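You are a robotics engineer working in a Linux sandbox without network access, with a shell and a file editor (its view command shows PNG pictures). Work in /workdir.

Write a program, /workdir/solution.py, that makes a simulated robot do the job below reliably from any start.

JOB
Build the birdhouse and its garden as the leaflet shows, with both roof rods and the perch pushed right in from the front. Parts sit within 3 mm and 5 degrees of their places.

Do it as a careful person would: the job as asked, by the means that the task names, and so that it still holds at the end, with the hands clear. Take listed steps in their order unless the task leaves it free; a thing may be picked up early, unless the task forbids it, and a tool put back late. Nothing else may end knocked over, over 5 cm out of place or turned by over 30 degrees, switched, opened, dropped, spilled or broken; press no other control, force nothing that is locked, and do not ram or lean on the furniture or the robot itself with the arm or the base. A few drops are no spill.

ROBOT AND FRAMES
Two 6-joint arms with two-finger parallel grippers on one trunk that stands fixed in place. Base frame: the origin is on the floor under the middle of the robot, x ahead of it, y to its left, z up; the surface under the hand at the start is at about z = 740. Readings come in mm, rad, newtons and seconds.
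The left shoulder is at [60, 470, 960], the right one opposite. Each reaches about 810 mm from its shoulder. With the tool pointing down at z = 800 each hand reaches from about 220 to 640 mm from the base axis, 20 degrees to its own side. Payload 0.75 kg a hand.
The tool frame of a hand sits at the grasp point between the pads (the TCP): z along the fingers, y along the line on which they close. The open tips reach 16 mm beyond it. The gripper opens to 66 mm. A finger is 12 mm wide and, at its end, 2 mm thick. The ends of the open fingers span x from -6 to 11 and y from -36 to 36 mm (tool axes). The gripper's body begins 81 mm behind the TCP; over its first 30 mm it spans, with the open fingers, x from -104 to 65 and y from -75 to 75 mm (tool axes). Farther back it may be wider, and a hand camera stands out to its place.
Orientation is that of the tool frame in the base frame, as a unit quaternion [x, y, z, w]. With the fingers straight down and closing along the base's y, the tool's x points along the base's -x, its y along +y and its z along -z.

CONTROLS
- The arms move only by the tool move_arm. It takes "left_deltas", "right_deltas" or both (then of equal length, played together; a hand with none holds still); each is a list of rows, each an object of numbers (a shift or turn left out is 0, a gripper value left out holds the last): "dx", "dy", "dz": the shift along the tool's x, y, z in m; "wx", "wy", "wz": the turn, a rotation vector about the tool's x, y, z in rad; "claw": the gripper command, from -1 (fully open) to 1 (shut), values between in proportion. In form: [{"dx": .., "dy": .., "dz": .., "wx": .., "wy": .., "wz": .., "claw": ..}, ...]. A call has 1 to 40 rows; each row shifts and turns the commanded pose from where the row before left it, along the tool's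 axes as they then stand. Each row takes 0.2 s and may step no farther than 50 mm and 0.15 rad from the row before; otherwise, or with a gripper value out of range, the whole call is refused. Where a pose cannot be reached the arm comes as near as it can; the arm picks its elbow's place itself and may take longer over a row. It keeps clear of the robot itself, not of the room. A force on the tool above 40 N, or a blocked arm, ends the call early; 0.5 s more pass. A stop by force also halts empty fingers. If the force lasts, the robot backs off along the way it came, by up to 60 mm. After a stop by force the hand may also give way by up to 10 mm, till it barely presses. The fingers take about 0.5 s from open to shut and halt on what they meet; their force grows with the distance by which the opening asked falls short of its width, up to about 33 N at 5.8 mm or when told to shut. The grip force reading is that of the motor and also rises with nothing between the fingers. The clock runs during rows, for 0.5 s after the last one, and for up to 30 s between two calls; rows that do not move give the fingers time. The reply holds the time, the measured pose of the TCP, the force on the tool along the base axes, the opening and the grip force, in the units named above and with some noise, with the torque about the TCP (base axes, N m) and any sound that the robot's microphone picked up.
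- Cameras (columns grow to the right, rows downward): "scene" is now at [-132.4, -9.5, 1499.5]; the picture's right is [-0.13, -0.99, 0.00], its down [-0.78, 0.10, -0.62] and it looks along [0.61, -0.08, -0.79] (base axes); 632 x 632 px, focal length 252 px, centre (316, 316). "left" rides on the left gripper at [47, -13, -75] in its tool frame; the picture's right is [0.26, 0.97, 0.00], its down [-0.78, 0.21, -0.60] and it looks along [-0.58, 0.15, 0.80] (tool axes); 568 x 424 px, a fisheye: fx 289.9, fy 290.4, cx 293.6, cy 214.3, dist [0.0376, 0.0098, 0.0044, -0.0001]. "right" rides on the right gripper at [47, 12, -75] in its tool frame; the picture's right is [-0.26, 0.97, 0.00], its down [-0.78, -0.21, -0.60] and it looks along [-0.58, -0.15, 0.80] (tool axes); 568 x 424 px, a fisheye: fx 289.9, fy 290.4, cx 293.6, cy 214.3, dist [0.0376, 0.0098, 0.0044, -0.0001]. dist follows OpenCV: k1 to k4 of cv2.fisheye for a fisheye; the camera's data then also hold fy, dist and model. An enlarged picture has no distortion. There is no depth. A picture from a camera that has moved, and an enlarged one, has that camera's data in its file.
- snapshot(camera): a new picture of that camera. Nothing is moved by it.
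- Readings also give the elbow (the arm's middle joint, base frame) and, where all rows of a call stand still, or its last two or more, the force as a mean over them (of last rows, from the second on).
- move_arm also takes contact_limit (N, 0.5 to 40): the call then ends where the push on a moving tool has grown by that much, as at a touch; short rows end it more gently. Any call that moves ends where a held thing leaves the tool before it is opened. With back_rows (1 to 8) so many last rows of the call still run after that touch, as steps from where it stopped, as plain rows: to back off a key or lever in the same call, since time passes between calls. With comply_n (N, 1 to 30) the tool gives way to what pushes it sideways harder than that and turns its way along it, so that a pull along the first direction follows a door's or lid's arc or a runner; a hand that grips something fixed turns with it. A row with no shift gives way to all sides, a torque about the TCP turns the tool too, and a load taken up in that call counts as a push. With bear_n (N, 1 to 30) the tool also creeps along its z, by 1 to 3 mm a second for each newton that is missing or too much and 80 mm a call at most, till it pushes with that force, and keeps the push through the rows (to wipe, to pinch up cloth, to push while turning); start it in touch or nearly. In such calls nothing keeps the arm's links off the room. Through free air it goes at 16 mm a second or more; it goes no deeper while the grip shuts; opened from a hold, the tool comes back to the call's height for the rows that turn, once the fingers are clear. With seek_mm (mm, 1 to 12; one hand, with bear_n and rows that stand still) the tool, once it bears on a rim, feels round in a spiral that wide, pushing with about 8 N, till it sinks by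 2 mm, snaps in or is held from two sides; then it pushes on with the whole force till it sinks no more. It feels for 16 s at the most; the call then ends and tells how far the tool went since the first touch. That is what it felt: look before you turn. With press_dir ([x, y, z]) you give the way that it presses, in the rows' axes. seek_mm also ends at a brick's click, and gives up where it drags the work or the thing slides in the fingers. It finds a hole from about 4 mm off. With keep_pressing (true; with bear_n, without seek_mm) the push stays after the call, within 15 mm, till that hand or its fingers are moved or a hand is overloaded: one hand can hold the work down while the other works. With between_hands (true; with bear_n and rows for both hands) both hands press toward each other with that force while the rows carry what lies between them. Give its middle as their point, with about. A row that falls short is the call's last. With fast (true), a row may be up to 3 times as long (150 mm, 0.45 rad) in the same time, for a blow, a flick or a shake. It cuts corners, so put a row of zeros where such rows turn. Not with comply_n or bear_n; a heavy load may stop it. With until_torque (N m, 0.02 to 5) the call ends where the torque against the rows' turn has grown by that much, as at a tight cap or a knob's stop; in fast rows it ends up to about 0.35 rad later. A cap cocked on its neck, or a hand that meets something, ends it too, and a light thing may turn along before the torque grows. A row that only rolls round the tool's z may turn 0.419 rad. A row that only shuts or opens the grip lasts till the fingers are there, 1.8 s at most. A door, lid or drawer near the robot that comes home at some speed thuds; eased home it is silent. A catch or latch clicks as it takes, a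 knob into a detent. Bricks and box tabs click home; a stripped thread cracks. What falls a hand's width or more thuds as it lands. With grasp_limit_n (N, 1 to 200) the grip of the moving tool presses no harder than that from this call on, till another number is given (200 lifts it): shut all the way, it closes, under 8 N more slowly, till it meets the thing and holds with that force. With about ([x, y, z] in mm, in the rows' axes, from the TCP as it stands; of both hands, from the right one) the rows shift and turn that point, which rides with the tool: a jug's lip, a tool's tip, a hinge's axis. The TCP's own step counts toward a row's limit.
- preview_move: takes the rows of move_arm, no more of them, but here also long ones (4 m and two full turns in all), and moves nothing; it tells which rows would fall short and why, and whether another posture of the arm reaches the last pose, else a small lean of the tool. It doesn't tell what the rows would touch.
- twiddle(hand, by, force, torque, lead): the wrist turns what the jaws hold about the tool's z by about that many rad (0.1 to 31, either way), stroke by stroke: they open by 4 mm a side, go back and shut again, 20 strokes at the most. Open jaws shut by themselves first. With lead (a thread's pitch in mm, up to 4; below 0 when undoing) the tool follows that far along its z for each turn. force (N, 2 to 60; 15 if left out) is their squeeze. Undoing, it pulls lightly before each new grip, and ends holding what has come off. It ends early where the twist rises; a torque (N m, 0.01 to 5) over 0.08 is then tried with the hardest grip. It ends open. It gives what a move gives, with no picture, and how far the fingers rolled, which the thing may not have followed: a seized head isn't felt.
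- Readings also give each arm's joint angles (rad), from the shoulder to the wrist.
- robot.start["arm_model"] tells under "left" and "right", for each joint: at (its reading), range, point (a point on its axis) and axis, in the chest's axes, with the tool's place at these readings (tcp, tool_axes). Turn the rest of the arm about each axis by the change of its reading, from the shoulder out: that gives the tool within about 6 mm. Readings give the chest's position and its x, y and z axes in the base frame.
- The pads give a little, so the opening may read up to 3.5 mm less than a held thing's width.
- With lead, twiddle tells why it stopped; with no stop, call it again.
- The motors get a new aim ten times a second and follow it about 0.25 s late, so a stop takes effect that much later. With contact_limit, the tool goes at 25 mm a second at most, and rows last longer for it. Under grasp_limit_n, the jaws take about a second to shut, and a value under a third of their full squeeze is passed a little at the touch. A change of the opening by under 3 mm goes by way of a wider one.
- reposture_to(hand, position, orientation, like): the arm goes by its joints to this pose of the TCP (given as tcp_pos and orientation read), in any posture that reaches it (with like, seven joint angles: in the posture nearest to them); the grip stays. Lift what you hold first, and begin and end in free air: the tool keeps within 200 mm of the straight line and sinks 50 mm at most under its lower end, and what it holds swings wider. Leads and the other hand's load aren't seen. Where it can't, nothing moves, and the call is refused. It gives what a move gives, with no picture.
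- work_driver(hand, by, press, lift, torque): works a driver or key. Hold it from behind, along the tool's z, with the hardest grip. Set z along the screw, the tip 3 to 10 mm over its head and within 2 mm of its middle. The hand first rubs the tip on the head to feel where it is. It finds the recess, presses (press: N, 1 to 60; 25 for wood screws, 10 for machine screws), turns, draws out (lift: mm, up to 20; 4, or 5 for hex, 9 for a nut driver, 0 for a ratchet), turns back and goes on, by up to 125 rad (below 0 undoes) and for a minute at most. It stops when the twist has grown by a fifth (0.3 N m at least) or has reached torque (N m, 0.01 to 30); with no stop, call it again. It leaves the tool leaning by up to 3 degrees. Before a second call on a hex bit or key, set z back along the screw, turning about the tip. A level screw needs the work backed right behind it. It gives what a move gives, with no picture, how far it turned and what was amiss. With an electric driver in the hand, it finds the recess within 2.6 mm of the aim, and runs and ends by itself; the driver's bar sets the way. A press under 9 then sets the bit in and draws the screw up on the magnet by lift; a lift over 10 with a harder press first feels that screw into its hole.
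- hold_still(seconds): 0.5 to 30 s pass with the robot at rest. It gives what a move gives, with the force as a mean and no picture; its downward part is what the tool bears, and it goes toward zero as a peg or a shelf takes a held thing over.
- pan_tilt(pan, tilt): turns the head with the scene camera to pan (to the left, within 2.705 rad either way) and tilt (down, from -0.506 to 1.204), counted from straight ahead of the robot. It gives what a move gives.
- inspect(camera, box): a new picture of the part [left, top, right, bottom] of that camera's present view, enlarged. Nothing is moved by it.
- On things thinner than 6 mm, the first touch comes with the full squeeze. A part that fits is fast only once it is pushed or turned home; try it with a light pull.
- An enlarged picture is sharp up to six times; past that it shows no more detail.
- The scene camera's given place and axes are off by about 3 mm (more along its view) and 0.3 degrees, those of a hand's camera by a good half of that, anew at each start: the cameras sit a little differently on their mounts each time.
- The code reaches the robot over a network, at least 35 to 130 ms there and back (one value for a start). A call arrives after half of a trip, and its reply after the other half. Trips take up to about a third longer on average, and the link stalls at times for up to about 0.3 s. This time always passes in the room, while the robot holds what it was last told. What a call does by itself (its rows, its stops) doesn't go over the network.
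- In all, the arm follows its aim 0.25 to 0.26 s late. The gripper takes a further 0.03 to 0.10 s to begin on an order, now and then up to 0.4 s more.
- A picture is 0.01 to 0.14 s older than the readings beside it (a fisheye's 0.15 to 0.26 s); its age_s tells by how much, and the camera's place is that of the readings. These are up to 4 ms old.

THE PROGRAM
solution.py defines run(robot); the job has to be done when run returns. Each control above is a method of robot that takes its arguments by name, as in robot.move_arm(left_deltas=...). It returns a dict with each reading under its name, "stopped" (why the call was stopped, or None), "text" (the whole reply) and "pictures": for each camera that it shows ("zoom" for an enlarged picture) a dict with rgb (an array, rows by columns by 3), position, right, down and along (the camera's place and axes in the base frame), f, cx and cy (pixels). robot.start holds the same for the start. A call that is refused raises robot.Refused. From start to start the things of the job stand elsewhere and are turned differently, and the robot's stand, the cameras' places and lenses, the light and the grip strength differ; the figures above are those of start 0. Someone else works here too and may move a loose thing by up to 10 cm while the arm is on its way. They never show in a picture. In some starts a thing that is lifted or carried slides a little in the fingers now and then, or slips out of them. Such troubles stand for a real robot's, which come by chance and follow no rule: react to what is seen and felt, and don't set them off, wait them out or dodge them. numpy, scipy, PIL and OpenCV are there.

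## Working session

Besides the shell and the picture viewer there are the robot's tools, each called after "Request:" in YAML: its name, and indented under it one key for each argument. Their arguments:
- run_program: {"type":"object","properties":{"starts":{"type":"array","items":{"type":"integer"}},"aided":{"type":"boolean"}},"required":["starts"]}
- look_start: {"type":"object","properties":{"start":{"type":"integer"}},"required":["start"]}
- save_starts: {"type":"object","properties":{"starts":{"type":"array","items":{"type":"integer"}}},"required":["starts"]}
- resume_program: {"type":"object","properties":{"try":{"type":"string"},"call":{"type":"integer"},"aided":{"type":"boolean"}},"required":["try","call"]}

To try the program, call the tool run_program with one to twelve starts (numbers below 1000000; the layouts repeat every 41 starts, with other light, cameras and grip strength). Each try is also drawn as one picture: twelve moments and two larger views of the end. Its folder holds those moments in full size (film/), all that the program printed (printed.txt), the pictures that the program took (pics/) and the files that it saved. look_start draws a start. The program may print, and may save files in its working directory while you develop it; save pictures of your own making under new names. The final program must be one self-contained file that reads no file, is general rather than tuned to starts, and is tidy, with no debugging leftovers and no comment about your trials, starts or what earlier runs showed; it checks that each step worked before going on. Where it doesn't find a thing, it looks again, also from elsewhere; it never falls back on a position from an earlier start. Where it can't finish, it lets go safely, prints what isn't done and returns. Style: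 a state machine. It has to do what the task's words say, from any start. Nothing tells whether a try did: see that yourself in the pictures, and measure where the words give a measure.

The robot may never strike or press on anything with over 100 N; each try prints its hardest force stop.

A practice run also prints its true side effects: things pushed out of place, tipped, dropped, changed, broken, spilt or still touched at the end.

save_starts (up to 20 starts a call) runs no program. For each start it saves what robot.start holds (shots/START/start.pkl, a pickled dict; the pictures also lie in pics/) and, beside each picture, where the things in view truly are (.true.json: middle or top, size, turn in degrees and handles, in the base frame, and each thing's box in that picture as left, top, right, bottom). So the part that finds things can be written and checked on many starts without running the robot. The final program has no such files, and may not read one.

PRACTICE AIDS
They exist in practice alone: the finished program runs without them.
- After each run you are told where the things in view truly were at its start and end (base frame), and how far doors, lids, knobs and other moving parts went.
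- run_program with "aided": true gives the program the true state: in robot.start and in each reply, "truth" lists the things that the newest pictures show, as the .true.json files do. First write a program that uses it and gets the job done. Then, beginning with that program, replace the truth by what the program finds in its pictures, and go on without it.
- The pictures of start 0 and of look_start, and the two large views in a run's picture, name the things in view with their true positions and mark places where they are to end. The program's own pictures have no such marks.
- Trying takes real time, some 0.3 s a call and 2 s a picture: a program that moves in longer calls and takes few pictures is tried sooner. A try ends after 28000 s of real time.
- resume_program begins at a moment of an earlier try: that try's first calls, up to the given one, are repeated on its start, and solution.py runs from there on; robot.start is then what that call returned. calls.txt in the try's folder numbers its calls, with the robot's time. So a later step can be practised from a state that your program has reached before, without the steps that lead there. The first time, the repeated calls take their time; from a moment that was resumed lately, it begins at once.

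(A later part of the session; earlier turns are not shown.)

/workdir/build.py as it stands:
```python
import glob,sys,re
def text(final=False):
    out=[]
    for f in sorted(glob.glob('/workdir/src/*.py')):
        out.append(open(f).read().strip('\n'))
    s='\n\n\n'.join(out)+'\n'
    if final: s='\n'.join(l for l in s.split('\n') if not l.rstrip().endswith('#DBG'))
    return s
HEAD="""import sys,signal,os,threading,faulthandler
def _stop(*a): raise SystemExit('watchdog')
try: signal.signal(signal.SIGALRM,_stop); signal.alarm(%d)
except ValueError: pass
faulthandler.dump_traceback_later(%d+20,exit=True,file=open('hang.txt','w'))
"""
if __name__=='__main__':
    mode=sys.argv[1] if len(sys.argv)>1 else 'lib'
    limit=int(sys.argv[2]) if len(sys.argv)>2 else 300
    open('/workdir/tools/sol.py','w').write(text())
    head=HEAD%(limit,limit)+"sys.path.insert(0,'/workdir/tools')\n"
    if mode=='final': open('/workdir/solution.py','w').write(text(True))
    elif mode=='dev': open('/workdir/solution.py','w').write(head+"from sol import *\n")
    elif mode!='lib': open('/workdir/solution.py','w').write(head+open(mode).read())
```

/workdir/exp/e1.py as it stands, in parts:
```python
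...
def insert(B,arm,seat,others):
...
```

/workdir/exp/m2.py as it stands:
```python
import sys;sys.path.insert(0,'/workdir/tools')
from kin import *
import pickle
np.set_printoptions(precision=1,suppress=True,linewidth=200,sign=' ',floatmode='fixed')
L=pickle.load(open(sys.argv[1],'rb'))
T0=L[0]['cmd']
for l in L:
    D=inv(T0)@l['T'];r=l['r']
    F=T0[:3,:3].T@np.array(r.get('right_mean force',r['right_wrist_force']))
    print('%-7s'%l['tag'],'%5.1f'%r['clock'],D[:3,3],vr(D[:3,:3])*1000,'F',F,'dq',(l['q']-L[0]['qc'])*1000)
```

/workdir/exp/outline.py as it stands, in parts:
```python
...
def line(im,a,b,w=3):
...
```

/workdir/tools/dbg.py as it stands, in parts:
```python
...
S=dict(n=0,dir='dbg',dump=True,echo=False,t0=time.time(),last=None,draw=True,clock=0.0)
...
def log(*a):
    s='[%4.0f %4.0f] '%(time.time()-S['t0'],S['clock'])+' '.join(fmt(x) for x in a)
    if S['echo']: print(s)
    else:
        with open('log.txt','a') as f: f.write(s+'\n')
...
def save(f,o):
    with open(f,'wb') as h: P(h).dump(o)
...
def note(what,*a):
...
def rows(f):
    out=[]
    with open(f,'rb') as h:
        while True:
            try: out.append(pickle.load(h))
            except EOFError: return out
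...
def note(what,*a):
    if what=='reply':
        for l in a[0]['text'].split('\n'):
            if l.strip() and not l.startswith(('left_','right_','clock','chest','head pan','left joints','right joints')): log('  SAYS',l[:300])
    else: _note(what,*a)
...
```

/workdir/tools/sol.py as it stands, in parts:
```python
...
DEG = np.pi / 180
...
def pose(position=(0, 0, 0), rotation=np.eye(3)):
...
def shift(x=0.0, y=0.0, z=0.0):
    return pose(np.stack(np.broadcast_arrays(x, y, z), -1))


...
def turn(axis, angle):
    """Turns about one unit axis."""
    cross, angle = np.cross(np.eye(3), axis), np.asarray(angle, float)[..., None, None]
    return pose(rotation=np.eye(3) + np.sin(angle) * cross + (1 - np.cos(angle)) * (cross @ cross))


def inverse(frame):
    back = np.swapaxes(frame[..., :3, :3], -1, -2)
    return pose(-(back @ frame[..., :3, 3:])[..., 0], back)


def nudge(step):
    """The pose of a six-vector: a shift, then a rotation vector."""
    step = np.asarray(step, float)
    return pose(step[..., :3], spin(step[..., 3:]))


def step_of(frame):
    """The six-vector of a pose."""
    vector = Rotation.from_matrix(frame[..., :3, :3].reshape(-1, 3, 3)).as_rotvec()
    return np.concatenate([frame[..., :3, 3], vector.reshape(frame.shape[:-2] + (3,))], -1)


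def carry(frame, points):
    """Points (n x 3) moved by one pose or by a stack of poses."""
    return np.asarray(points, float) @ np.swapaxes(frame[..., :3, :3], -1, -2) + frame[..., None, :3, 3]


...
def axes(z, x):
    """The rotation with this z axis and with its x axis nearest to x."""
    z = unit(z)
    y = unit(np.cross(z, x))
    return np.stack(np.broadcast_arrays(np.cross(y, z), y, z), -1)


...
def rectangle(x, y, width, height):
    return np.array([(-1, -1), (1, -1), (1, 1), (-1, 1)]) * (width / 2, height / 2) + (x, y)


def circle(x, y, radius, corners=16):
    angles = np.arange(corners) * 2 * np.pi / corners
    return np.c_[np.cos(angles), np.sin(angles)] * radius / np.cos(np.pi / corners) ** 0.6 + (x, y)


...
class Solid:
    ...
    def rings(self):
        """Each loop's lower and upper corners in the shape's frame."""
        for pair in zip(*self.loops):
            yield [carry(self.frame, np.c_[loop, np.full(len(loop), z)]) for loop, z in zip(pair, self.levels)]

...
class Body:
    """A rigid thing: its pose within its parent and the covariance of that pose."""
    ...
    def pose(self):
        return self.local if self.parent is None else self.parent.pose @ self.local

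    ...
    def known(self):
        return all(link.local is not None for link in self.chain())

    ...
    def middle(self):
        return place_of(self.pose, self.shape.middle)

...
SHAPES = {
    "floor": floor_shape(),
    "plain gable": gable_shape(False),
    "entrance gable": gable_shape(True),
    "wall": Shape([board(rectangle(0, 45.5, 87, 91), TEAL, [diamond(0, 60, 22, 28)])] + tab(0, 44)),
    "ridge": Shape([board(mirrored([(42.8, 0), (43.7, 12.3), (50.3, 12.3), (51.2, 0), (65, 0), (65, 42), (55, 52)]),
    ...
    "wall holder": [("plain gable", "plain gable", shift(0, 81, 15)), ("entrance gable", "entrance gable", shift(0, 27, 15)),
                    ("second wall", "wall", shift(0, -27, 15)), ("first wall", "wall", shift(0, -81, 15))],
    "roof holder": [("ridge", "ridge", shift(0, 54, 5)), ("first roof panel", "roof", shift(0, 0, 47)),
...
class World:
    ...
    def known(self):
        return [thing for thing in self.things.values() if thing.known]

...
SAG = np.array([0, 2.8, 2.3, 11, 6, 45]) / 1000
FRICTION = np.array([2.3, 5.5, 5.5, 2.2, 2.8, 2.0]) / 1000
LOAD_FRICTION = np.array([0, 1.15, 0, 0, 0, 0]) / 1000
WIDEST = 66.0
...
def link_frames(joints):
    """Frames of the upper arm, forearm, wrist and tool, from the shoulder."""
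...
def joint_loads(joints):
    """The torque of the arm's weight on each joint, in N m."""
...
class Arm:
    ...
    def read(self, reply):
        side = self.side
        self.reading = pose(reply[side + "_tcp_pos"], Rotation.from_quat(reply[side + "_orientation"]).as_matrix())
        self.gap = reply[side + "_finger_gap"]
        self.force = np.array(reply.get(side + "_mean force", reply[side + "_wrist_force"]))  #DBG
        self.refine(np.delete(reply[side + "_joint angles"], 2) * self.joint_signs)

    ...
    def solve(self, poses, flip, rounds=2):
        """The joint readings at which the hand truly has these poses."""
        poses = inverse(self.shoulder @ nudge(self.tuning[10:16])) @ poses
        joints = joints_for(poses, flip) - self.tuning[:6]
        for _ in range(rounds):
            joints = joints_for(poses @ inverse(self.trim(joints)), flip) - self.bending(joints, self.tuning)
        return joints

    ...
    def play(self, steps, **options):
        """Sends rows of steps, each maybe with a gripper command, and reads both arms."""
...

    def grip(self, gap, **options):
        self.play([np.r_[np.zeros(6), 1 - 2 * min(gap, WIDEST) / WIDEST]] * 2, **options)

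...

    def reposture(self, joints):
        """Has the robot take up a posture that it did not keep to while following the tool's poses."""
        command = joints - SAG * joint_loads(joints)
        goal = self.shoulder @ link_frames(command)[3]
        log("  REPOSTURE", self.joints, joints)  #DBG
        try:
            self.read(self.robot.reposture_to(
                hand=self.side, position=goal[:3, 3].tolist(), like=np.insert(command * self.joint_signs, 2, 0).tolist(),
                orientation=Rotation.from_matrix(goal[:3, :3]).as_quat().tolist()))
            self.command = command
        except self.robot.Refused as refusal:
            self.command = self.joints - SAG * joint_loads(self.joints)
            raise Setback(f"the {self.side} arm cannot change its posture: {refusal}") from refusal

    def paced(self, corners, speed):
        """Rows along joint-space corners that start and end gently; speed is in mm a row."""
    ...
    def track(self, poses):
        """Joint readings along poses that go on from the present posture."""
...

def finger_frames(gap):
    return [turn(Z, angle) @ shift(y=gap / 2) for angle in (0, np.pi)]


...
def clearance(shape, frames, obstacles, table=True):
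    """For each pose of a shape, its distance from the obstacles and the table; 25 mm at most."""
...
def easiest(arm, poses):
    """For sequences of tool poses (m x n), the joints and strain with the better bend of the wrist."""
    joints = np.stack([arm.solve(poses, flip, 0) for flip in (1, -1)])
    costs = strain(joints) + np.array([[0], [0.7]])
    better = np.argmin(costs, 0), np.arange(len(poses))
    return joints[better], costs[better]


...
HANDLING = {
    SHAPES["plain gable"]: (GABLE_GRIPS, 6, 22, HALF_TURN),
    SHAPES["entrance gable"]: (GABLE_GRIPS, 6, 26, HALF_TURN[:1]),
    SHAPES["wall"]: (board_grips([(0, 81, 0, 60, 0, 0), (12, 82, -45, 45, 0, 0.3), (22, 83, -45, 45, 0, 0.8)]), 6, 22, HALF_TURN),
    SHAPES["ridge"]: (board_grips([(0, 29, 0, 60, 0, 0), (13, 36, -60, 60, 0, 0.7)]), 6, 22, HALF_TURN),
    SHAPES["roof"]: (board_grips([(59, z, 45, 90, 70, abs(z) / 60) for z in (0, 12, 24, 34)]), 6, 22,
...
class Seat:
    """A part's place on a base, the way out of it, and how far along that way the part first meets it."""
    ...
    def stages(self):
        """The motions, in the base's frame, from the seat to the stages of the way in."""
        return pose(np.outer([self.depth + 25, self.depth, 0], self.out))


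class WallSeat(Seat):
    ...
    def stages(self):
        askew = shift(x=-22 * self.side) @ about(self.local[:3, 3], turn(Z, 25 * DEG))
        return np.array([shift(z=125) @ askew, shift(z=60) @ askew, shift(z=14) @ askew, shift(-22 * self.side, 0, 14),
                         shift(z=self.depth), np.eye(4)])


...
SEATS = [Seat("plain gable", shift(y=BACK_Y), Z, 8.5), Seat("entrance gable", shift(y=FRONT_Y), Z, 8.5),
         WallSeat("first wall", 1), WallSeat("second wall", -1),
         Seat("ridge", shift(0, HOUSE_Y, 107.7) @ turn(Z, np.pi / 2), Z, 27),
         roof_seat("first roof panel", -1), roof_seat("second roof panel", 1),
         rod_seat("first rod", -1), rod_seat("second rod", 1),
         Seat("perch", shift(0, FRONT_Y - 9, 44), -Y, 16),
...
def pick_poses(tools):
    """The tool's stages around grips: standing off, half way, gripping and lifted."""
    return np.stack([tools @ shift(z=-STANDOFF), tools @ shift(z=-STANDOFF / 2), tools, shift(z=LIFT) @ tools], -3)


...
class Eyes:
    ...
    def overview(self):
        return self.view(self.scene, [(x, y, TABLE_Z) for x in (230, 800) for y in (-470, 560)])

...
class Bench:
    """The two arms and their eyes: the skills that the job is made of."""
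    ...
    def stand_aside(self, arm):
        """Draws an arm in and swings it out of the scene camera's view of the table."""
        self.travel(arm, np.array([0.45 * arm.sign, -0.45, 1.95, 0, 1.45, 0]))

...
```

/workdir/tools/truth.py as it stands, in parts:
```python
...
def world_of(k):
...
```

```bash
cd /workdir && grep -E "^[a-z]+ [0-9.]+$" runs/016_start6/log.txt | tr '\n' ' '; echo; python3 exp/m2.py runs/016_start6/log.pkl | sed 's/ dq.*//'
```

```text
zero 1.3 tinyx 1.2 tinyb 1.3 tinyw 1.3 fixed 2.1 ramp 2.0 farc 3.1 farc 3.7 farc 5.8 farc 3.9 farp 3.4 farp 3.9 
repost    1.7 [-7.5 -3.0  7.9] [ 14.0 -24.9   2.1] F [-11.4 -10.4  -2.7]
zero      2.9 [-6.2 -2.5  7.9] [ 14.0 -22.1   2.1] F [-11.3 -11.0  -2.7]
zero      4.0 [-6.0 -2.4  7.9] [ 11.2 -22.1   1.6] F [-10.4 -10.3  -2.4]
zero      5.2 [-5.9 -2.3  7.8] [ 11.2 -22.1   1.6] F [-9.8 -9.4 -2.4]
zero      6.3 [-5.7 -2.2  7.8] [ 11.2 -22.1   1.6] F [-9.0 -9.0 -1.8]
tinyx     7.5 [-5.3 -2.0  7.9] [ 11.2 -22.1   1.6] F [-8.5 -8.3 -2.1]
tinyx     8.6 [-5.2 -1.9  7.9] [ 11.2 -19.3   1.6] F [-7.8 -8.0 -1.9]
tinyx     9.8 [-5.1 -1.8  8.0] [ 11.2 -19.3   1.6] F [-7.1 -7.3 -1.4]
tinyx    10.9 [-5.0 -1.6  8.0] [  9.6 -20.5   2.8] F [-0.5 -1.3 -1.9]
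tinyx    12.1 [-5.1 -1.6  8.2] [  9.6 -20.5   2.8] F [ 1.5  1.5 -1.8]
tinyx    13.2 [-5.1 -1.7  8.3] [  9.6 -20.5   2.8] F [ 1.6  1.0 -1.5]
tinyx    14.4 [-5.2 -1.7  8.4] [ 11.2 -19.3   1.6] F [ 1.7  1.2 -1.8]
tinyx    15.6 [-5.2 -1.8  8.4] [ 11.0 -19.1   3.0] F [ 1.1  0.6 -1.4]
tinyx    16.7 [-5.3 -1.8  8.6] [ 11.0 -19.1   3.0] F [ 0.9  0.6 -1.3]
tinyx    17.9 [-5.3 -1.8  8.7] [ 11.0 -19.1   3.0] F [ 0.8  0.5 -1.3]
tinyx    19.0 [-5.5 -1.8  8.9] [ 11.0 -19.1   3.0] F [ 5.2  4.3 -1.3]
tinyx    20.2 [-5.7 -1.5  9.0] [ 11.0 -19.1   3.0] F [ 5.3  4.8 -1.0]
tinyx    21.3 [-5.9 -1.6  9.2] [ 11.0 -19.1   3.0] F [ 4.7  4.4 -0.8]
tinyx    22.5 [-6.0 -1.5  9.5] [ 11.0 -19.1   3.0] F [ 6.5  6.0 -0.8]
tinyx    23.6 [-6.0 -1.5  9.9] [ 11.0 -19.1   3.0] F [ 6.4  5.6 -0.6]
tinyx    24.8 [-6.1 -1.5 10.1] [ 13.4 -19.1   6.3] F [ 6.0  4.8 -0.8]
tinyb    25.9 [-6.3 -1.5 10.1] [ 13.4 -19.1   6.3] F [ 5.1  4.6 -0.7]
tinyb    27.1 [-6.4 -1.6 10.3] [ 12.2 -20.7   4.6] F [ 4.9  3.9 -0.8]
tinyb    28.3 [-6.9 -1.8 10.4] [ 12.2 -20.7   4.6] F [ 4.1  3.5 -0.6]
tinyb    29.4 [-6.9 -1.8 10.5] [ 12.2 -20.7   4.6] F [ 3.8  3.1 -0.1]
tinyb    30.6 [-7.0 -1.8 10.5] [ 12.2 -20.7   4.6] F [ 0.4  0.5 -0.5]
tinyb    31.7 [-7.0 -1.8 10.5] [ 12.2 -20.7   4.6] F [ 0.8  0.4 -0.1]
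tinyb    32.9 [-7.0 -1.8 10.5] [ 12.2 -20.7   4.6] F [ 0.8  0.5 -0.3]
tinyb    34.0 [-7.0 -1.8 10.5] [ 12.2 -20.7   4.6] F [-3.6 -3.9 -0.2]
tinyb    35.2 [-6.9 -1.8 10.6] [ 12.2 -20.7   4.6] F [-4.2 -3.7 -0.4]
tinyb    36.4 [-6.9 -1.8 10.5] [ 12.2 -20.7   4.6] F [-3.5 -3.5 -0.1]
tinyb    37.5 [-6.8 -1.7 10.5] [ 12.2 -20.7   4.6] F [-3.2 -3.2 -0.3]
tinyb    38.7 [-6.8 -1.7 10.4] [ 13.4 -19.1   6.3] F [-4.9 -5.2 -0.2]
tinyb    39.8 [-6.7 -1.7 10.4] [ 13.4 -19.1   6.3] F [-5.0 -5.0 -0.2]
tinyb    41.0 [-6.6 -1.6 10.3] [ 13.4 -19.1   6.3] F [-4.4 -4.5 -0.5]
tinyb    42.2 [-6.5 -1.6 10.3] [ 13.4 -19.1   6.3] F [-6.3 -5.8 -0.0]
tinyb    43.4 [-6.4 -1.6 10.2] [ 13.4 -19.1   6.3] F [-5.8 -5.8 -0.4]
tinyw    44.5 [-6.4 -1.5 10.2] [ 13.4 -19.1   6.3] F [-5.4 -5.1 -0.4]
tinyw    45.7 [-6.3 -1.5 10.1] [ 13.4 -19.1   6.3] F [-5.0 -4.7 -0.3]
tinyw    46.8 [-6.2 -1.5 10.0] [ 13.4 -19.1   6.3] F [-4.7 -4.2 -0.4]
tinyw    48.0 [-6.1 -1.4 10.1] [ 13.4 -19.1   6.3] F [-4.1 -4.0 -0.4]
tinyw    49.1 [-6.1 -1.4 10.1] [ 13.4 -19.1   6.3] F [-3.8 -3.8 -0.4]
tinyw    50.3 [-4.7 -1.5 10.3] [ 13.6 -10.5   4.9] F [ 6.4  5.7 -0.6]
tinyw    51.4 [-4.8 -1.5 10.4] [ 12.2 -11.9   4.6] F [ 6.8  6.0 -0.4]
tinyw    52.6 [-4.9 -1.6 10.5] [ 12.2 -11.9   4.6] F [ 6.2  5.8 -0.2]
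tinyw    53.8 [-5.0 -1.6 10.6] [ 12.2 -11.9   4.6] F [ 5.7  5.5 -0.3]
tinyw    54.9 [-5.1 -1.6 10.7] [ 12.2 -11.9   4.6] F [ 4.0  4.0 -0.7]
fixed    56.7 [-6.7 -1.7  8.2] [  8.2 -19.1   2.6] F [-11.2 -11.2  -1.4]
fixed    58.4 [-6.5 -0.9  7.9] [  8.2 -19.1   2.6] F [-11.6 -11.7  -1.2]
fixed    60.2 [-6.4 -1.4  7.9] [  6.8 -17.7   2.4] F [-10.9 -11.0  -1.4]
fixed    61.9 [-6.7 -0.8  8.2] [  8.2 -19.1   2.6] F [-11.7 -11.5  -1.1]
fixed    63.7 [-6.7 -1.3  8.4] [  6.8 -20.5   2.4] F [-11.7 -11.7  -1.6]
fixed    65.4 [-7.4 -1.2  8.1] [  6.8 -20.5   2.4] F [-11.1 -10.9  -1.7]
fixed    67.2 [-7.1 -1.1  8.7] [  6.8 -20.5   2.4] F [-11.9 -11.8  -1.4]
fixed    68.9 [-6.6 -1.4  8.4] [  6.6 -20.7   3.8] F [-11.4 -11.3  -1.5]
ramp     70.7 [-7.3 -1.6  8.3] [  9.6 -20.5   2.8] F [-11.7 -11.1  -1.3]
ramp     72.5 [-7.0 -1.9  8.5] [  8.2 -19.1   2.6] F [-11.1 -10.8  -1.5]
ramp     74.2 [-6.1 -1.6  8.8] [  9.8 -20.7   1.4] F [-11.0 -10.7  -1.9]
ramp     76.0 [-6.0 -1.8  8.5] [  9.6 -20.5   2.8] F [-11.8 -11.5  -1.4]
ramp     77.7 [-5.7 -1.1  8.4] [  9.6 -17.7   2.8] F [-11.7 -11.7  -1.3]
ramp     79.5 [-5.7 -1.6  8.2] [  8.2 -19.1   2.6] F [-12.7 -11.9  -1.5]
ramp     81.2 [-5.0 -0.8  8.6] [  8.2 -19.1   2.6] F [-12.2 -11.6  -1.7]
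ramp     83.0 [-5.0 -1.5  8.8] [  8.2 -19.1   2.6] F [-12.0 -11.9  -1.4]
ramp     84.7 [-5.2 -0.3  8.2] [  5.4 -19.1   2.2] F [-12.0 -11.6  -1.6]
ramp     86.5 [-3.9 -1.0  8.2] [  8.2 -19.1   2.6] F [-11.6 -11.1  -1.7]
ramp     88.2 [-3.7 -1.0  7.9] [  5.4 -19.1   2.2] F [-11.0 -10.7  -1.4]
ramp     90.0 [-3.9 -0.6  8.3] [  8.2 -19.1   2.6] F [-12.4 -11.9  -1.6]
far      92.1 [-167.0  -42.4  -37.3] [-168.9 -307.1 -799.3] F [ 6.3  9.0  4.4]
back     94.1 [-7.8 -1.3  8.9] [ 12.6 -20.7   1.8] F [-10.6 -11.8  -1.0]
fixed    95.9 [-7.5 -1.3  8.3] [  8.2 -21.9   2.6] F [-11.0 -11.1  -1.7]
far      97.8 [-166.2  -42.5  -37.5] [-169.5 -301.5 -794.8] F [ 6.6  7.8  3.7]
back     99.8 [-7.8 -1.6  8.4] [ 12.8 -23.3   0.4] F [-10.9 -11.6  -2.3]
fixed   101.5 [-7.0 -1.4  7.6] [  8.6 -19.1  -0.2] F [-9.2 -9.0 -1.9]
far     103.5 [-166.5  -42.0  -37.2] [-171.5 -303.1 -790.5] F [ 6.6  8.6  3.5]
back    105.7 [-7.1 -1.4  8.4] [ 11.0 -19.1   3.0] F [-11.4 -11.4  -1.4]
fixed   107.4 [-6.8 -1.1  8.7] [  9.6 -20.5   2.8] F [-11.0 -10.6  -1.5]
far     109.4 [-166.5  -42.3  -37.3] [-168.1 -300.0 -794.6] F [ 7.3  7.6  2.8]
back    111.3 [-8.0 -1.8  8.6] [  7.2 -23.3  -0.4] F [-11.8 -10.5  -1.1]
fixed   113.1 [-7.0 -2.0  8.9] [  9.6 -20.5   2.8] F [-11.8 -11.8  -1.5]
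farp    115.0 [-166.8  -40.3  -37.9] [-166.8 -304.5 -792.7] F [ 6.1  8.4  4.1]
backp   117.0 [-10.5  -1.1   9.7] [ 10.0 -20.5   0.0] F [-11.1 -10.8  -1.3]
fixed   118.7 [-8.8 -0.6  9.1] [ 10.0 -23.3   0.0] F [-11.6 -11.2  -1.4]
farp    120.7 [-168.6  -42.0  -36.1] [-169.5 -304.4 -794.8] F [ 6.9  8.3  2.5]
backp   122.7 [-11.3  -3.1   8.6] [ 10.0 -23.3   0.0] F [-10.5 -10.6  -1.8]
fixed   124.4 [-10.3  -2.1   8.4] [ 11.0 -21.9   3.0] F [-11.5 -11.7  -1.5]
```

```bash
cd /workdir
cat tools/truth.py exp/t5.py; cat > tools/top.py <<'E'
from sol import *
COL={LAWN:(110,190,100),OAK:(190,150,100),BIRCH:(215,195,142),TEAL:(66,190,195),RED:(185,65,66),WHITE:(150,150,150),YELLOW:(230,200,40),BLUE:(61,115,207),PINK:(245,120,192),LEAF:(58,150,84),BURNT:(95,69,53),PRINT:(200,200,200),ROBOT:(40,40,40)}
def top(W,title='',s=0.36):
    im=np.full((int(700*s),int(1100*s),3),255,np.uint8)
    def px(p): return np.round(np.c_[(600-p[:,1])*s,(850-p[:,0])*s]*8).astype(np.int32)
    for sg in (1,-1):
        for r in (560,): cv2.circle(im,tuple(px(np.array([[60,470*sg]]))[0]),int(r*s*8),(220,220,255),1,cv2.LINE_AA,3)
    for x in (W.near_edge,): cv2.line(im,*map(tuple,px(np.array([[x,600],[x,-500]]))),(0,0,0),1,cv2.LINE_AA,3)
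    for t in sorted(W.known(),key=lambda t:t.middle[2]):
        for so in sorted(t.shape.solids,key=lambda so:so.levels[1]):
            p=np.vstack(next(so.rings()));cv2.fillConvexPoly(im,cv2.convexHull(px(carry(t.pose,p))),COL[so.face],cv2.LINE_AA,3)
    f=W['floor']
    if f.known: cv2.line(im,*map(tuple,px(carry(f.pose,[(-70,-95,0),(70,-95,0)]))),(0,0,0),2,cv2.LINE_AA,3)
    cv2.putText(im,str(title),(3,14),0,0.45,(0,0,0),1);cv2.rectangle(im,(0,0),im.shape[1::-1],(0,0,0));return im
def grid(ims,n,f):
    ims=list(ims)+[ims[0]*0]*(-len(ims)%n)
    cv2.imwrite(f,np.vstack([np.hstack(ims[i:i+n]) for i in range(0,len(ims),n)])[...,::-1])
E
cd tools && python3 -c "
from truth import *
from top import *
import os;os.chdir('/workdir')
grid([top(world_of(k)[0],k) for k in range(20)],4,'v/a.png')"
```

```text
from sol import *
import json,pickle
def world_of(k):
    class R: start=pickle.load(open(f'/workdir/shots/{k}/start.pkl','rb'))
    T=[]
    for c in ('scene','left','right'): T+=json.load(open(f'/workdir/shots/{k}/pics/000_{c}.true.json'))['things']
    def g(n):
        o=[]
        for t in T:
            if t['name']==n and not any(t['centre']==u['centre'] for u in o): o.append(t)
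        return [pose(t['centre'])@turn(Z,t['yaw']*DEG) for t in o]
    W=World()
    def put(n,L,off,z=None):
        if L:
            W[n].local=L[0]@off
            if z: W[n].local[2,3]=z
    put('floor',g('birdhouse floor'),shift(z=9));put('wall holder',g('plain gable'),shift(y=-81),740);put('roof holder',g('ridge board'),shift(y=-54),740)
    put('garden holder',sorted(g('picket fence'),key=lambda f:f[1,3]),shift(y=75),740)
    put('rod rest',sorted(g('roof rod'),key=lambda f:f[0,3]),shift(45,-4),740)
    put('perch',g('perch'),shift(y=12));t=g('wooden tulip');put('pink tulip',t,shift(z=-19));put('yellow tulip',t[1:],shift(z=-19))
    W['leaflet'].local=shift(W['rod rest'].pose[0,3]+300,-50,740)
    L,A=Arm(R,'left'),Arm(R,'right');L.other=A;A.other=L
    W.links=L.limbs+L.fingers+A.limbs+A.fingers+[Body('platform',SHAPES['platform'],None,np.eye(4))]
    return W,L,A
import sys,time; sys.path.insert(0,'tools')
from truth import *
import dbg
dbg.S.update(echo=True,dump=False,dir='/tmp/dbg')
k=int(sys.argv[1]);W,L,A=world_of(k)
if len(sys.argv)>2: W['floor'].local=shift(float(sys.argv[2]),float(sys.argv[3]),758)@turn(Z,float(sys.argv[4])*DEG)
for a in (L,A):
    a.joints=np.array([a.sign*0.3,-0.5,2,0,1.5,0]);a.place_links()
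for a in (L,A):
    a.joints=vantage(W,a,place_of(W['floor'].pose,(0,20,60)),380,a.sign*1.9,0.45);a.place_links();print(a.joints,a.hand.pose[:3,3])
for s in SEATS:
    t=time.time();dbg.S['plan']=s.part+' NONE'
    r=plan_transfer(W,[L,A],s);print('%.1fs'%(time.time()-t),dbg.S['plan'])
    W[s.part].parent=W['floor'];W[s.part].local=s.local
```

View /workdir/v/a.png

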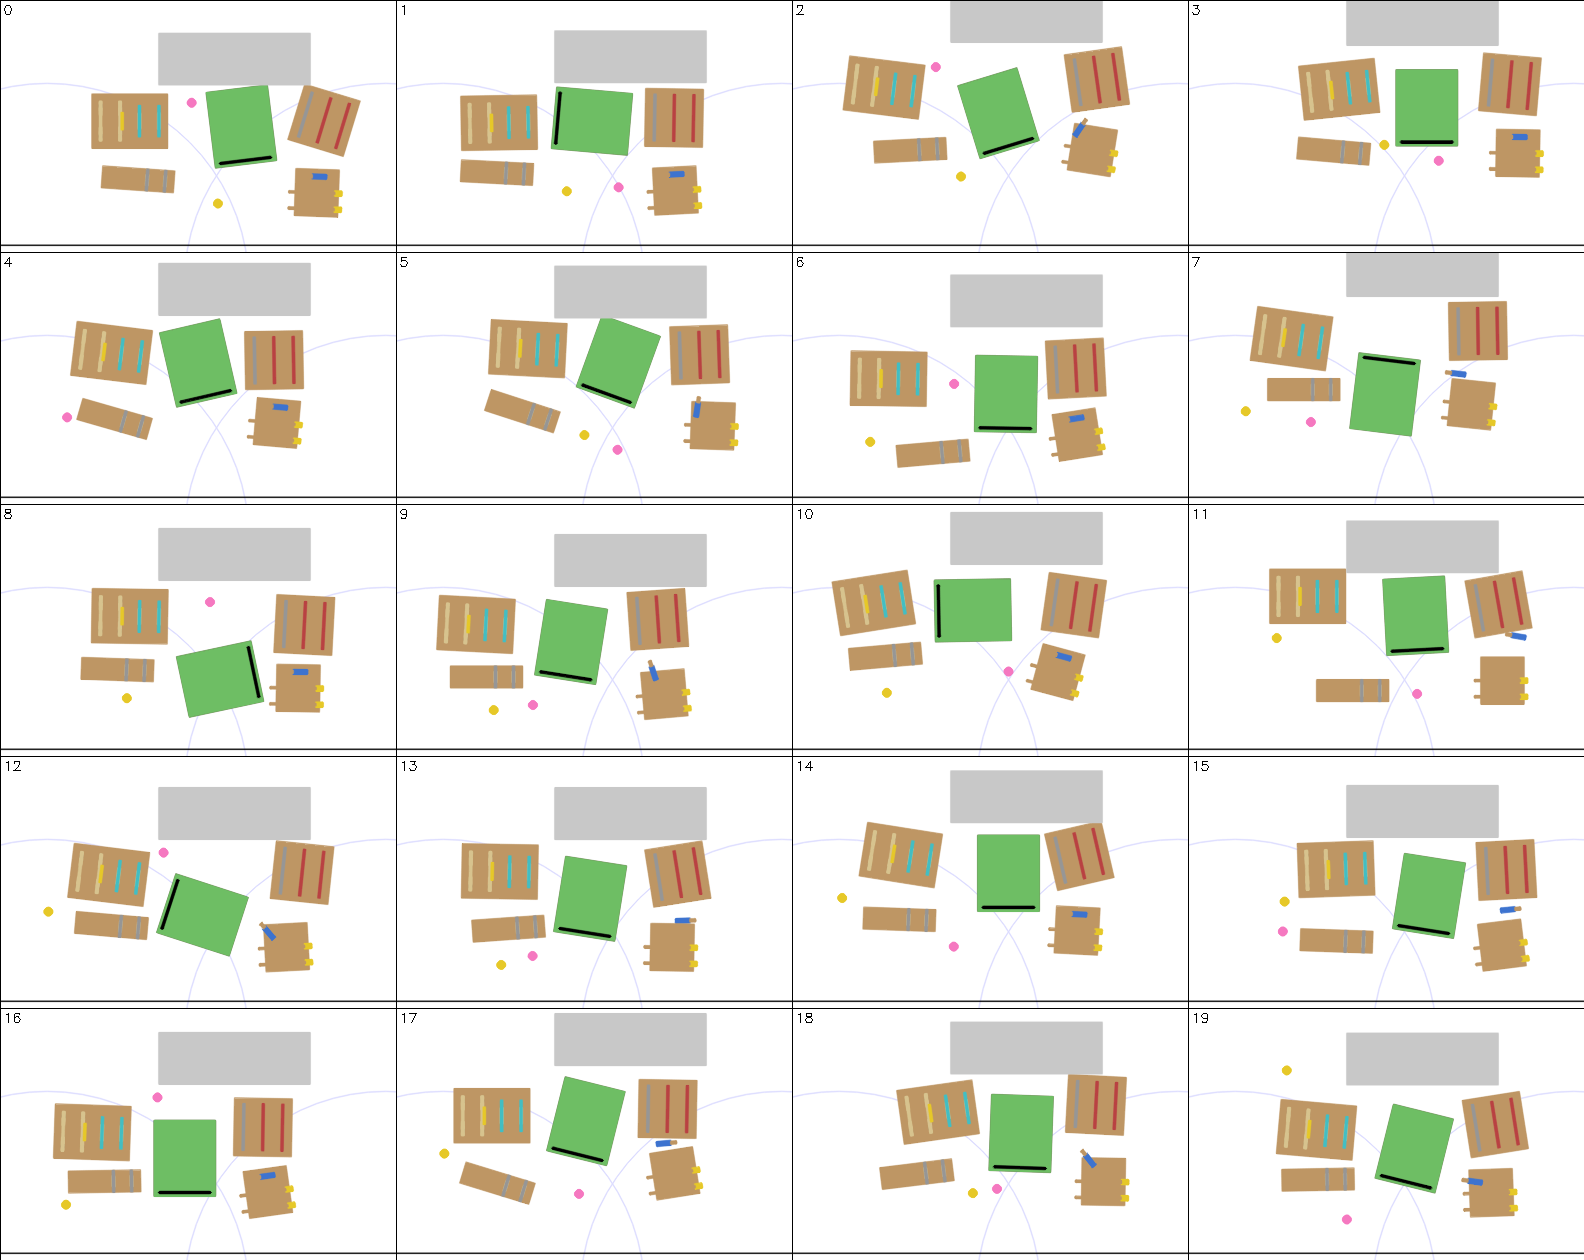

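```bash
cd /workdir && grep -h SAYS runs/014_*/log.txt | cut -c1-150 | sort | uniq -c | head; cat > exp/f1.py <<'E'
import sys,time; sys.path.insert(0,'tools')
from truth import *
import dbg
dbg.S.update(echo=True,dump=False,dir='/tmp/dbg')
k=int(sys.argv[1]);W,L,A=world_of(k)
def hand_room(tools,gap,things):
    flat=tools.reshape(-1,4,4)
    sp=clearance(SHAPES['palm'],flat,things)-4
    for f in finger_frames(gap):
        ok=sp>0; sp[ok]=np.minimum(sp[ok],clearance(SHAPES['finger'],flat[ok]@f,things))
    return sp.reshape(tools.shape[:-2]).min(-1)
tight=np.vectorize(tightness,otypes=[float])
xs=np.arange(560,320,-20);ys=np.arange(140,-141,-20);yaws=np.arange(-180,-29,15)
P=shift(xs[None,:,None],ys[None,None,:],758)@turn(Z,yaws*DEG)[:,None,None]
seats=list(SEATS)
seats[2]=Seat('first wall',seats[2].local,Z,113);seats[3]=Seat('second wall',seats[3].local,Z,113)
F0=shift(z=758);house=[Body('floor',SHAPES['floor'],None,F0)];gone=[W['floor']];rows=[];tot=0
for s in seats:
    t=time.time();part=W[s.part];gone.append(part)
    (grips,gc),width,opening,twins=HANDLING[part.shape]
    holds=(twins@grips[:,None]).reshape(-1,4,4)
    _,first,hi=np.unique(np.round(holds,2)+0.0,axis=0,return_index=True,return_inverse=True);holds=holds[first];hi=hi.reshape(len(grips),len(twins))
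    loc=s.stages()@s.local@holds[:,None]
    fits=tight(hand_room(F0@loc[:,-1:],width+4,house))
    picks=pick_poses(part.pose@grips)
    pc=gc+tight(hand_room(picks[:,2:3],opening,[t for t in W.known() if t not in gone]))
    t1=time.time();best=np.full(P.shape[:3],np.inf);n=[]
    for arm in (L,A):
        c=np.full(len(holds),np.inf);np.minimum.at(c,hi,(pc+easiest(arm,picks)[1])[:,None]+0*hi);c+=fits
        idx=np.argsort(c)[:min(np.isfinite(c).sum(),160)];n.append((len(idx),round(float(c.min()),1)));idx=idx[::len(idx)//40+1]
        for i in idx:
            best=np.minimum(best,(easiest(arm,P.reshape(-1,1,4,4)@loc[i,[0,-1]])[1]+c[i]).reshape(best.shape))
    print(s.part,len(holds),np.isfinite(fits).sum(),n,'%.1f %.1f'%(t1-t,time.time()-t1),best.min())
    house.append(Body(s.part,part.shape,None,F0@s.local))
    def row(b,name):
        im=np.hstack([np.pad(cv2.applyColorMap((np.clip(m/5,0,1)*255).astype(np.uint8),cv2.COLORMAP_JET)*np.isfinite(m)[...,None].astype(np.uint8),((0,1),(0,1),(0,0)),constant_values=255) for m in b])
        im=cv2.resize(im,None,fx=7,fy=6,interpolation=0);cv2.putText(im,name,(2,12),0,0.45,(255,255,255),1);return im
    rows.append(row(best,s.part))
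    if s.part!='perch': tot=np.maximum(tot,best)
rows.append(row(tot,'all'))
cv2.imwrite('v/a.png',np.vstack(rows))
E
timeout 500 python3 exp/f1.py 13
```

```text
plain gable 94 94 [(82, 0.0), (0, inf)] 0.6 0.2 0.0
entrance gable 94 94 [(63, 0.0), (0, inf)] 0.5 0.2 0.0
first wall 138 45 [(45, 0.0), (0, inf)] 0.1 0.1 0.0
second wall 138 45 [(45, 0.0), (0, inf)] 0.0 0.1 0.0
ridge 102 100 [(0, inf), (82, 0.0)] 0.4 0.1 0.027777777777777776
first roof panel 220 95 [(0, inf), (6, 1.9)] 0.1 0.0 1.925396952162896
second roof panel 220 95 [(0, inf), (25, 2.0)] 0.0 0.1 2.0249061101748618
first rod 288 131 [(0, inf), (71, 0.5)] 0.1 0.2 0.5303725666469998
second rod 288 140 [(0, inf), (82, 0.5)] 0.1 0.2 0.5309609837002225
perch 528 125 [(0, inf), (0, inf)] 0.1 0.0 inf
first fence 154 38 [(30, 0.7), (0, inf)] 0.1 0.2 0.6944444444444445
second fence 154 38 [(33, 0.7), (0, inf)] 0.1 0.2 0.6944444444444445
pink tulip 264 49 [(44, 0.0), (22, 2.7)] 0.1 0.3 0.0
yellow tulip 264 43 [(40, 0.0), (0, inf)] 0.1 0.1 0.0
```

View /workdir/v/a.png

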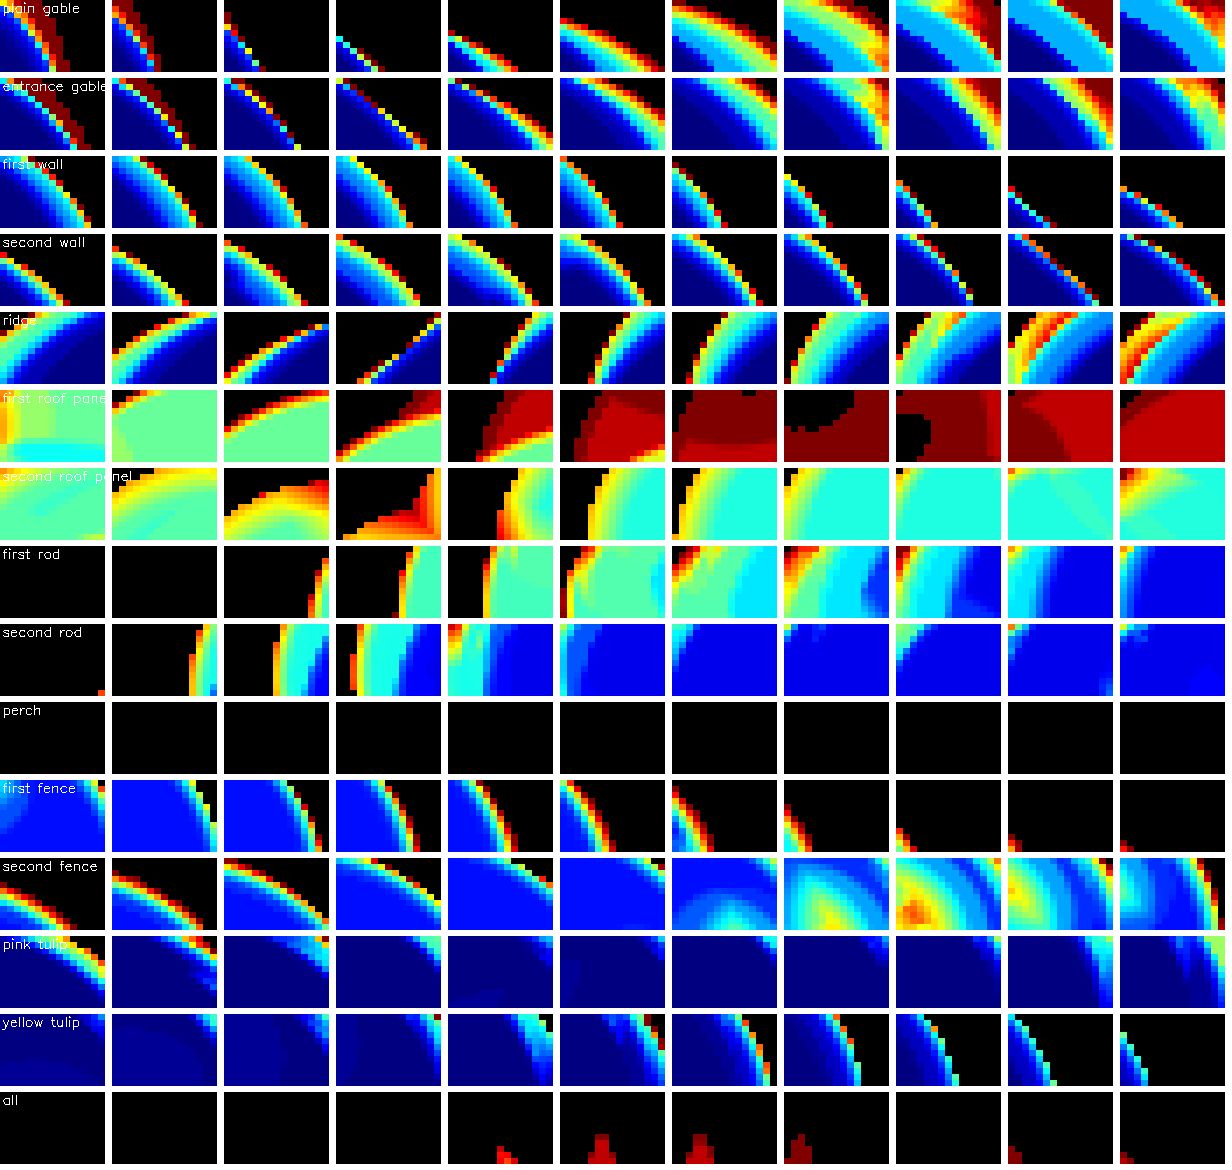

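```bash
cd /workdir && python3 - <<'E'
import re
s=open('src/e_arm.py').read()
a=s.index('    def grip(self, gap');b=s.index('    def reposture(')
s=s[:a]+'''    def grip(self, gap):
        self.play([np.r_[np.zeros(6), claw(gap)]] * 2)

    def follow(self, path, gain=0.8, gap=None, ways=None, **options):
        """Goes through rows of joint readings, leading each joint by its sag and friction.

        The lead against friction is taken back at the end, so that the arm rests without creeping.
        The gain is the share of the final miss that later moves allow for.
        """
        for rows in np.array_split(path, len(path) // 38 + 1):
            loads = joint_loads(rows)
            leads = np.clip(np.diff(rows, axis=0, prepend=self.joints[None]) / 2e-4, -1, 1) if ways is None else ways
            commands = rows - SAG * loads + leads * (FRICTION + LOAD_FRICTION * np.abs(loads))
            commands = np.vstack([self.command, commands, commands[-1], rows[-1] - SAG * loads[-1]])
            tools = link_frames(commands)[3]
            steps, self.command = step_of(inverse(tools[:-1]) @ tools[1:]), commands[-1]
            started = self.joints  #DBG
            self.play(steps if gap is None else np.c_[steps, np.full(len(steps), claw(gap))], **options)
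            note("row", "moves", (self.side, started, rows, leads[-1], self.joints, gain, self.force, options))  #DBG
            if np.abs(self.joints - rows[-1]).max() > 0.6:
                self.reposture(rows[-1])
            else:
                self.command = self.command + gain * (self.joints - rows[-1])

'''+s[b:]
s=s.replace('''def finger_frames(gap):''','''def claw(gap):
    return 1 - 2 * min(gap, WIDEST) / WIDEST


def finger_frames(gap):''')
open('src/e_arm.py','w').write(s)
E
cat > exp/n3.py <<'E'
from sol import *
import dbg,time,pickle
def run(robot):
    B=Bench(robot);L,R=B.arms;rng=np.random.default_rng(1)
    for a in B.arms: B.stand_aside(a)
    log('aside')
    v=B.eyes.overview();dbg.save('over.pkl',(B.world,v));log('pic')
    for a,p,z,x in((L,(420,60,960),(0.2,-0.2,-1),(-1,0,0)),(L,(450,280,950),(0.8,0,-0.6),(0,0,1)),(R,(380,-60,960),(0.8,0.2,-0.6),(0,0,1)),(R,(300,-280,900),(0,0.5,-1),(0,1,0))):
        q=a.solve(pose(p,axes(z,x)),1)
        a.follow(a.paced([q],36));log('there')
        for i in range(14):
            g=a.track((pose(p,axes(z,x))@nudge(rng.normal(size=6)*[2,2,2,.003,.003,.003]))[None])[0]
            a.follow(np.linspace(a.joints,g,3)[1:],gain=0.8 if i==0 else 0,comply_n=30)
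        log('done')
    import resource;log('mem',resource.getrusage(0).ru_maxrss/1000,time.process_time())
E
python3 build.py exp/n3.py 500
```

```text
(no output)
```

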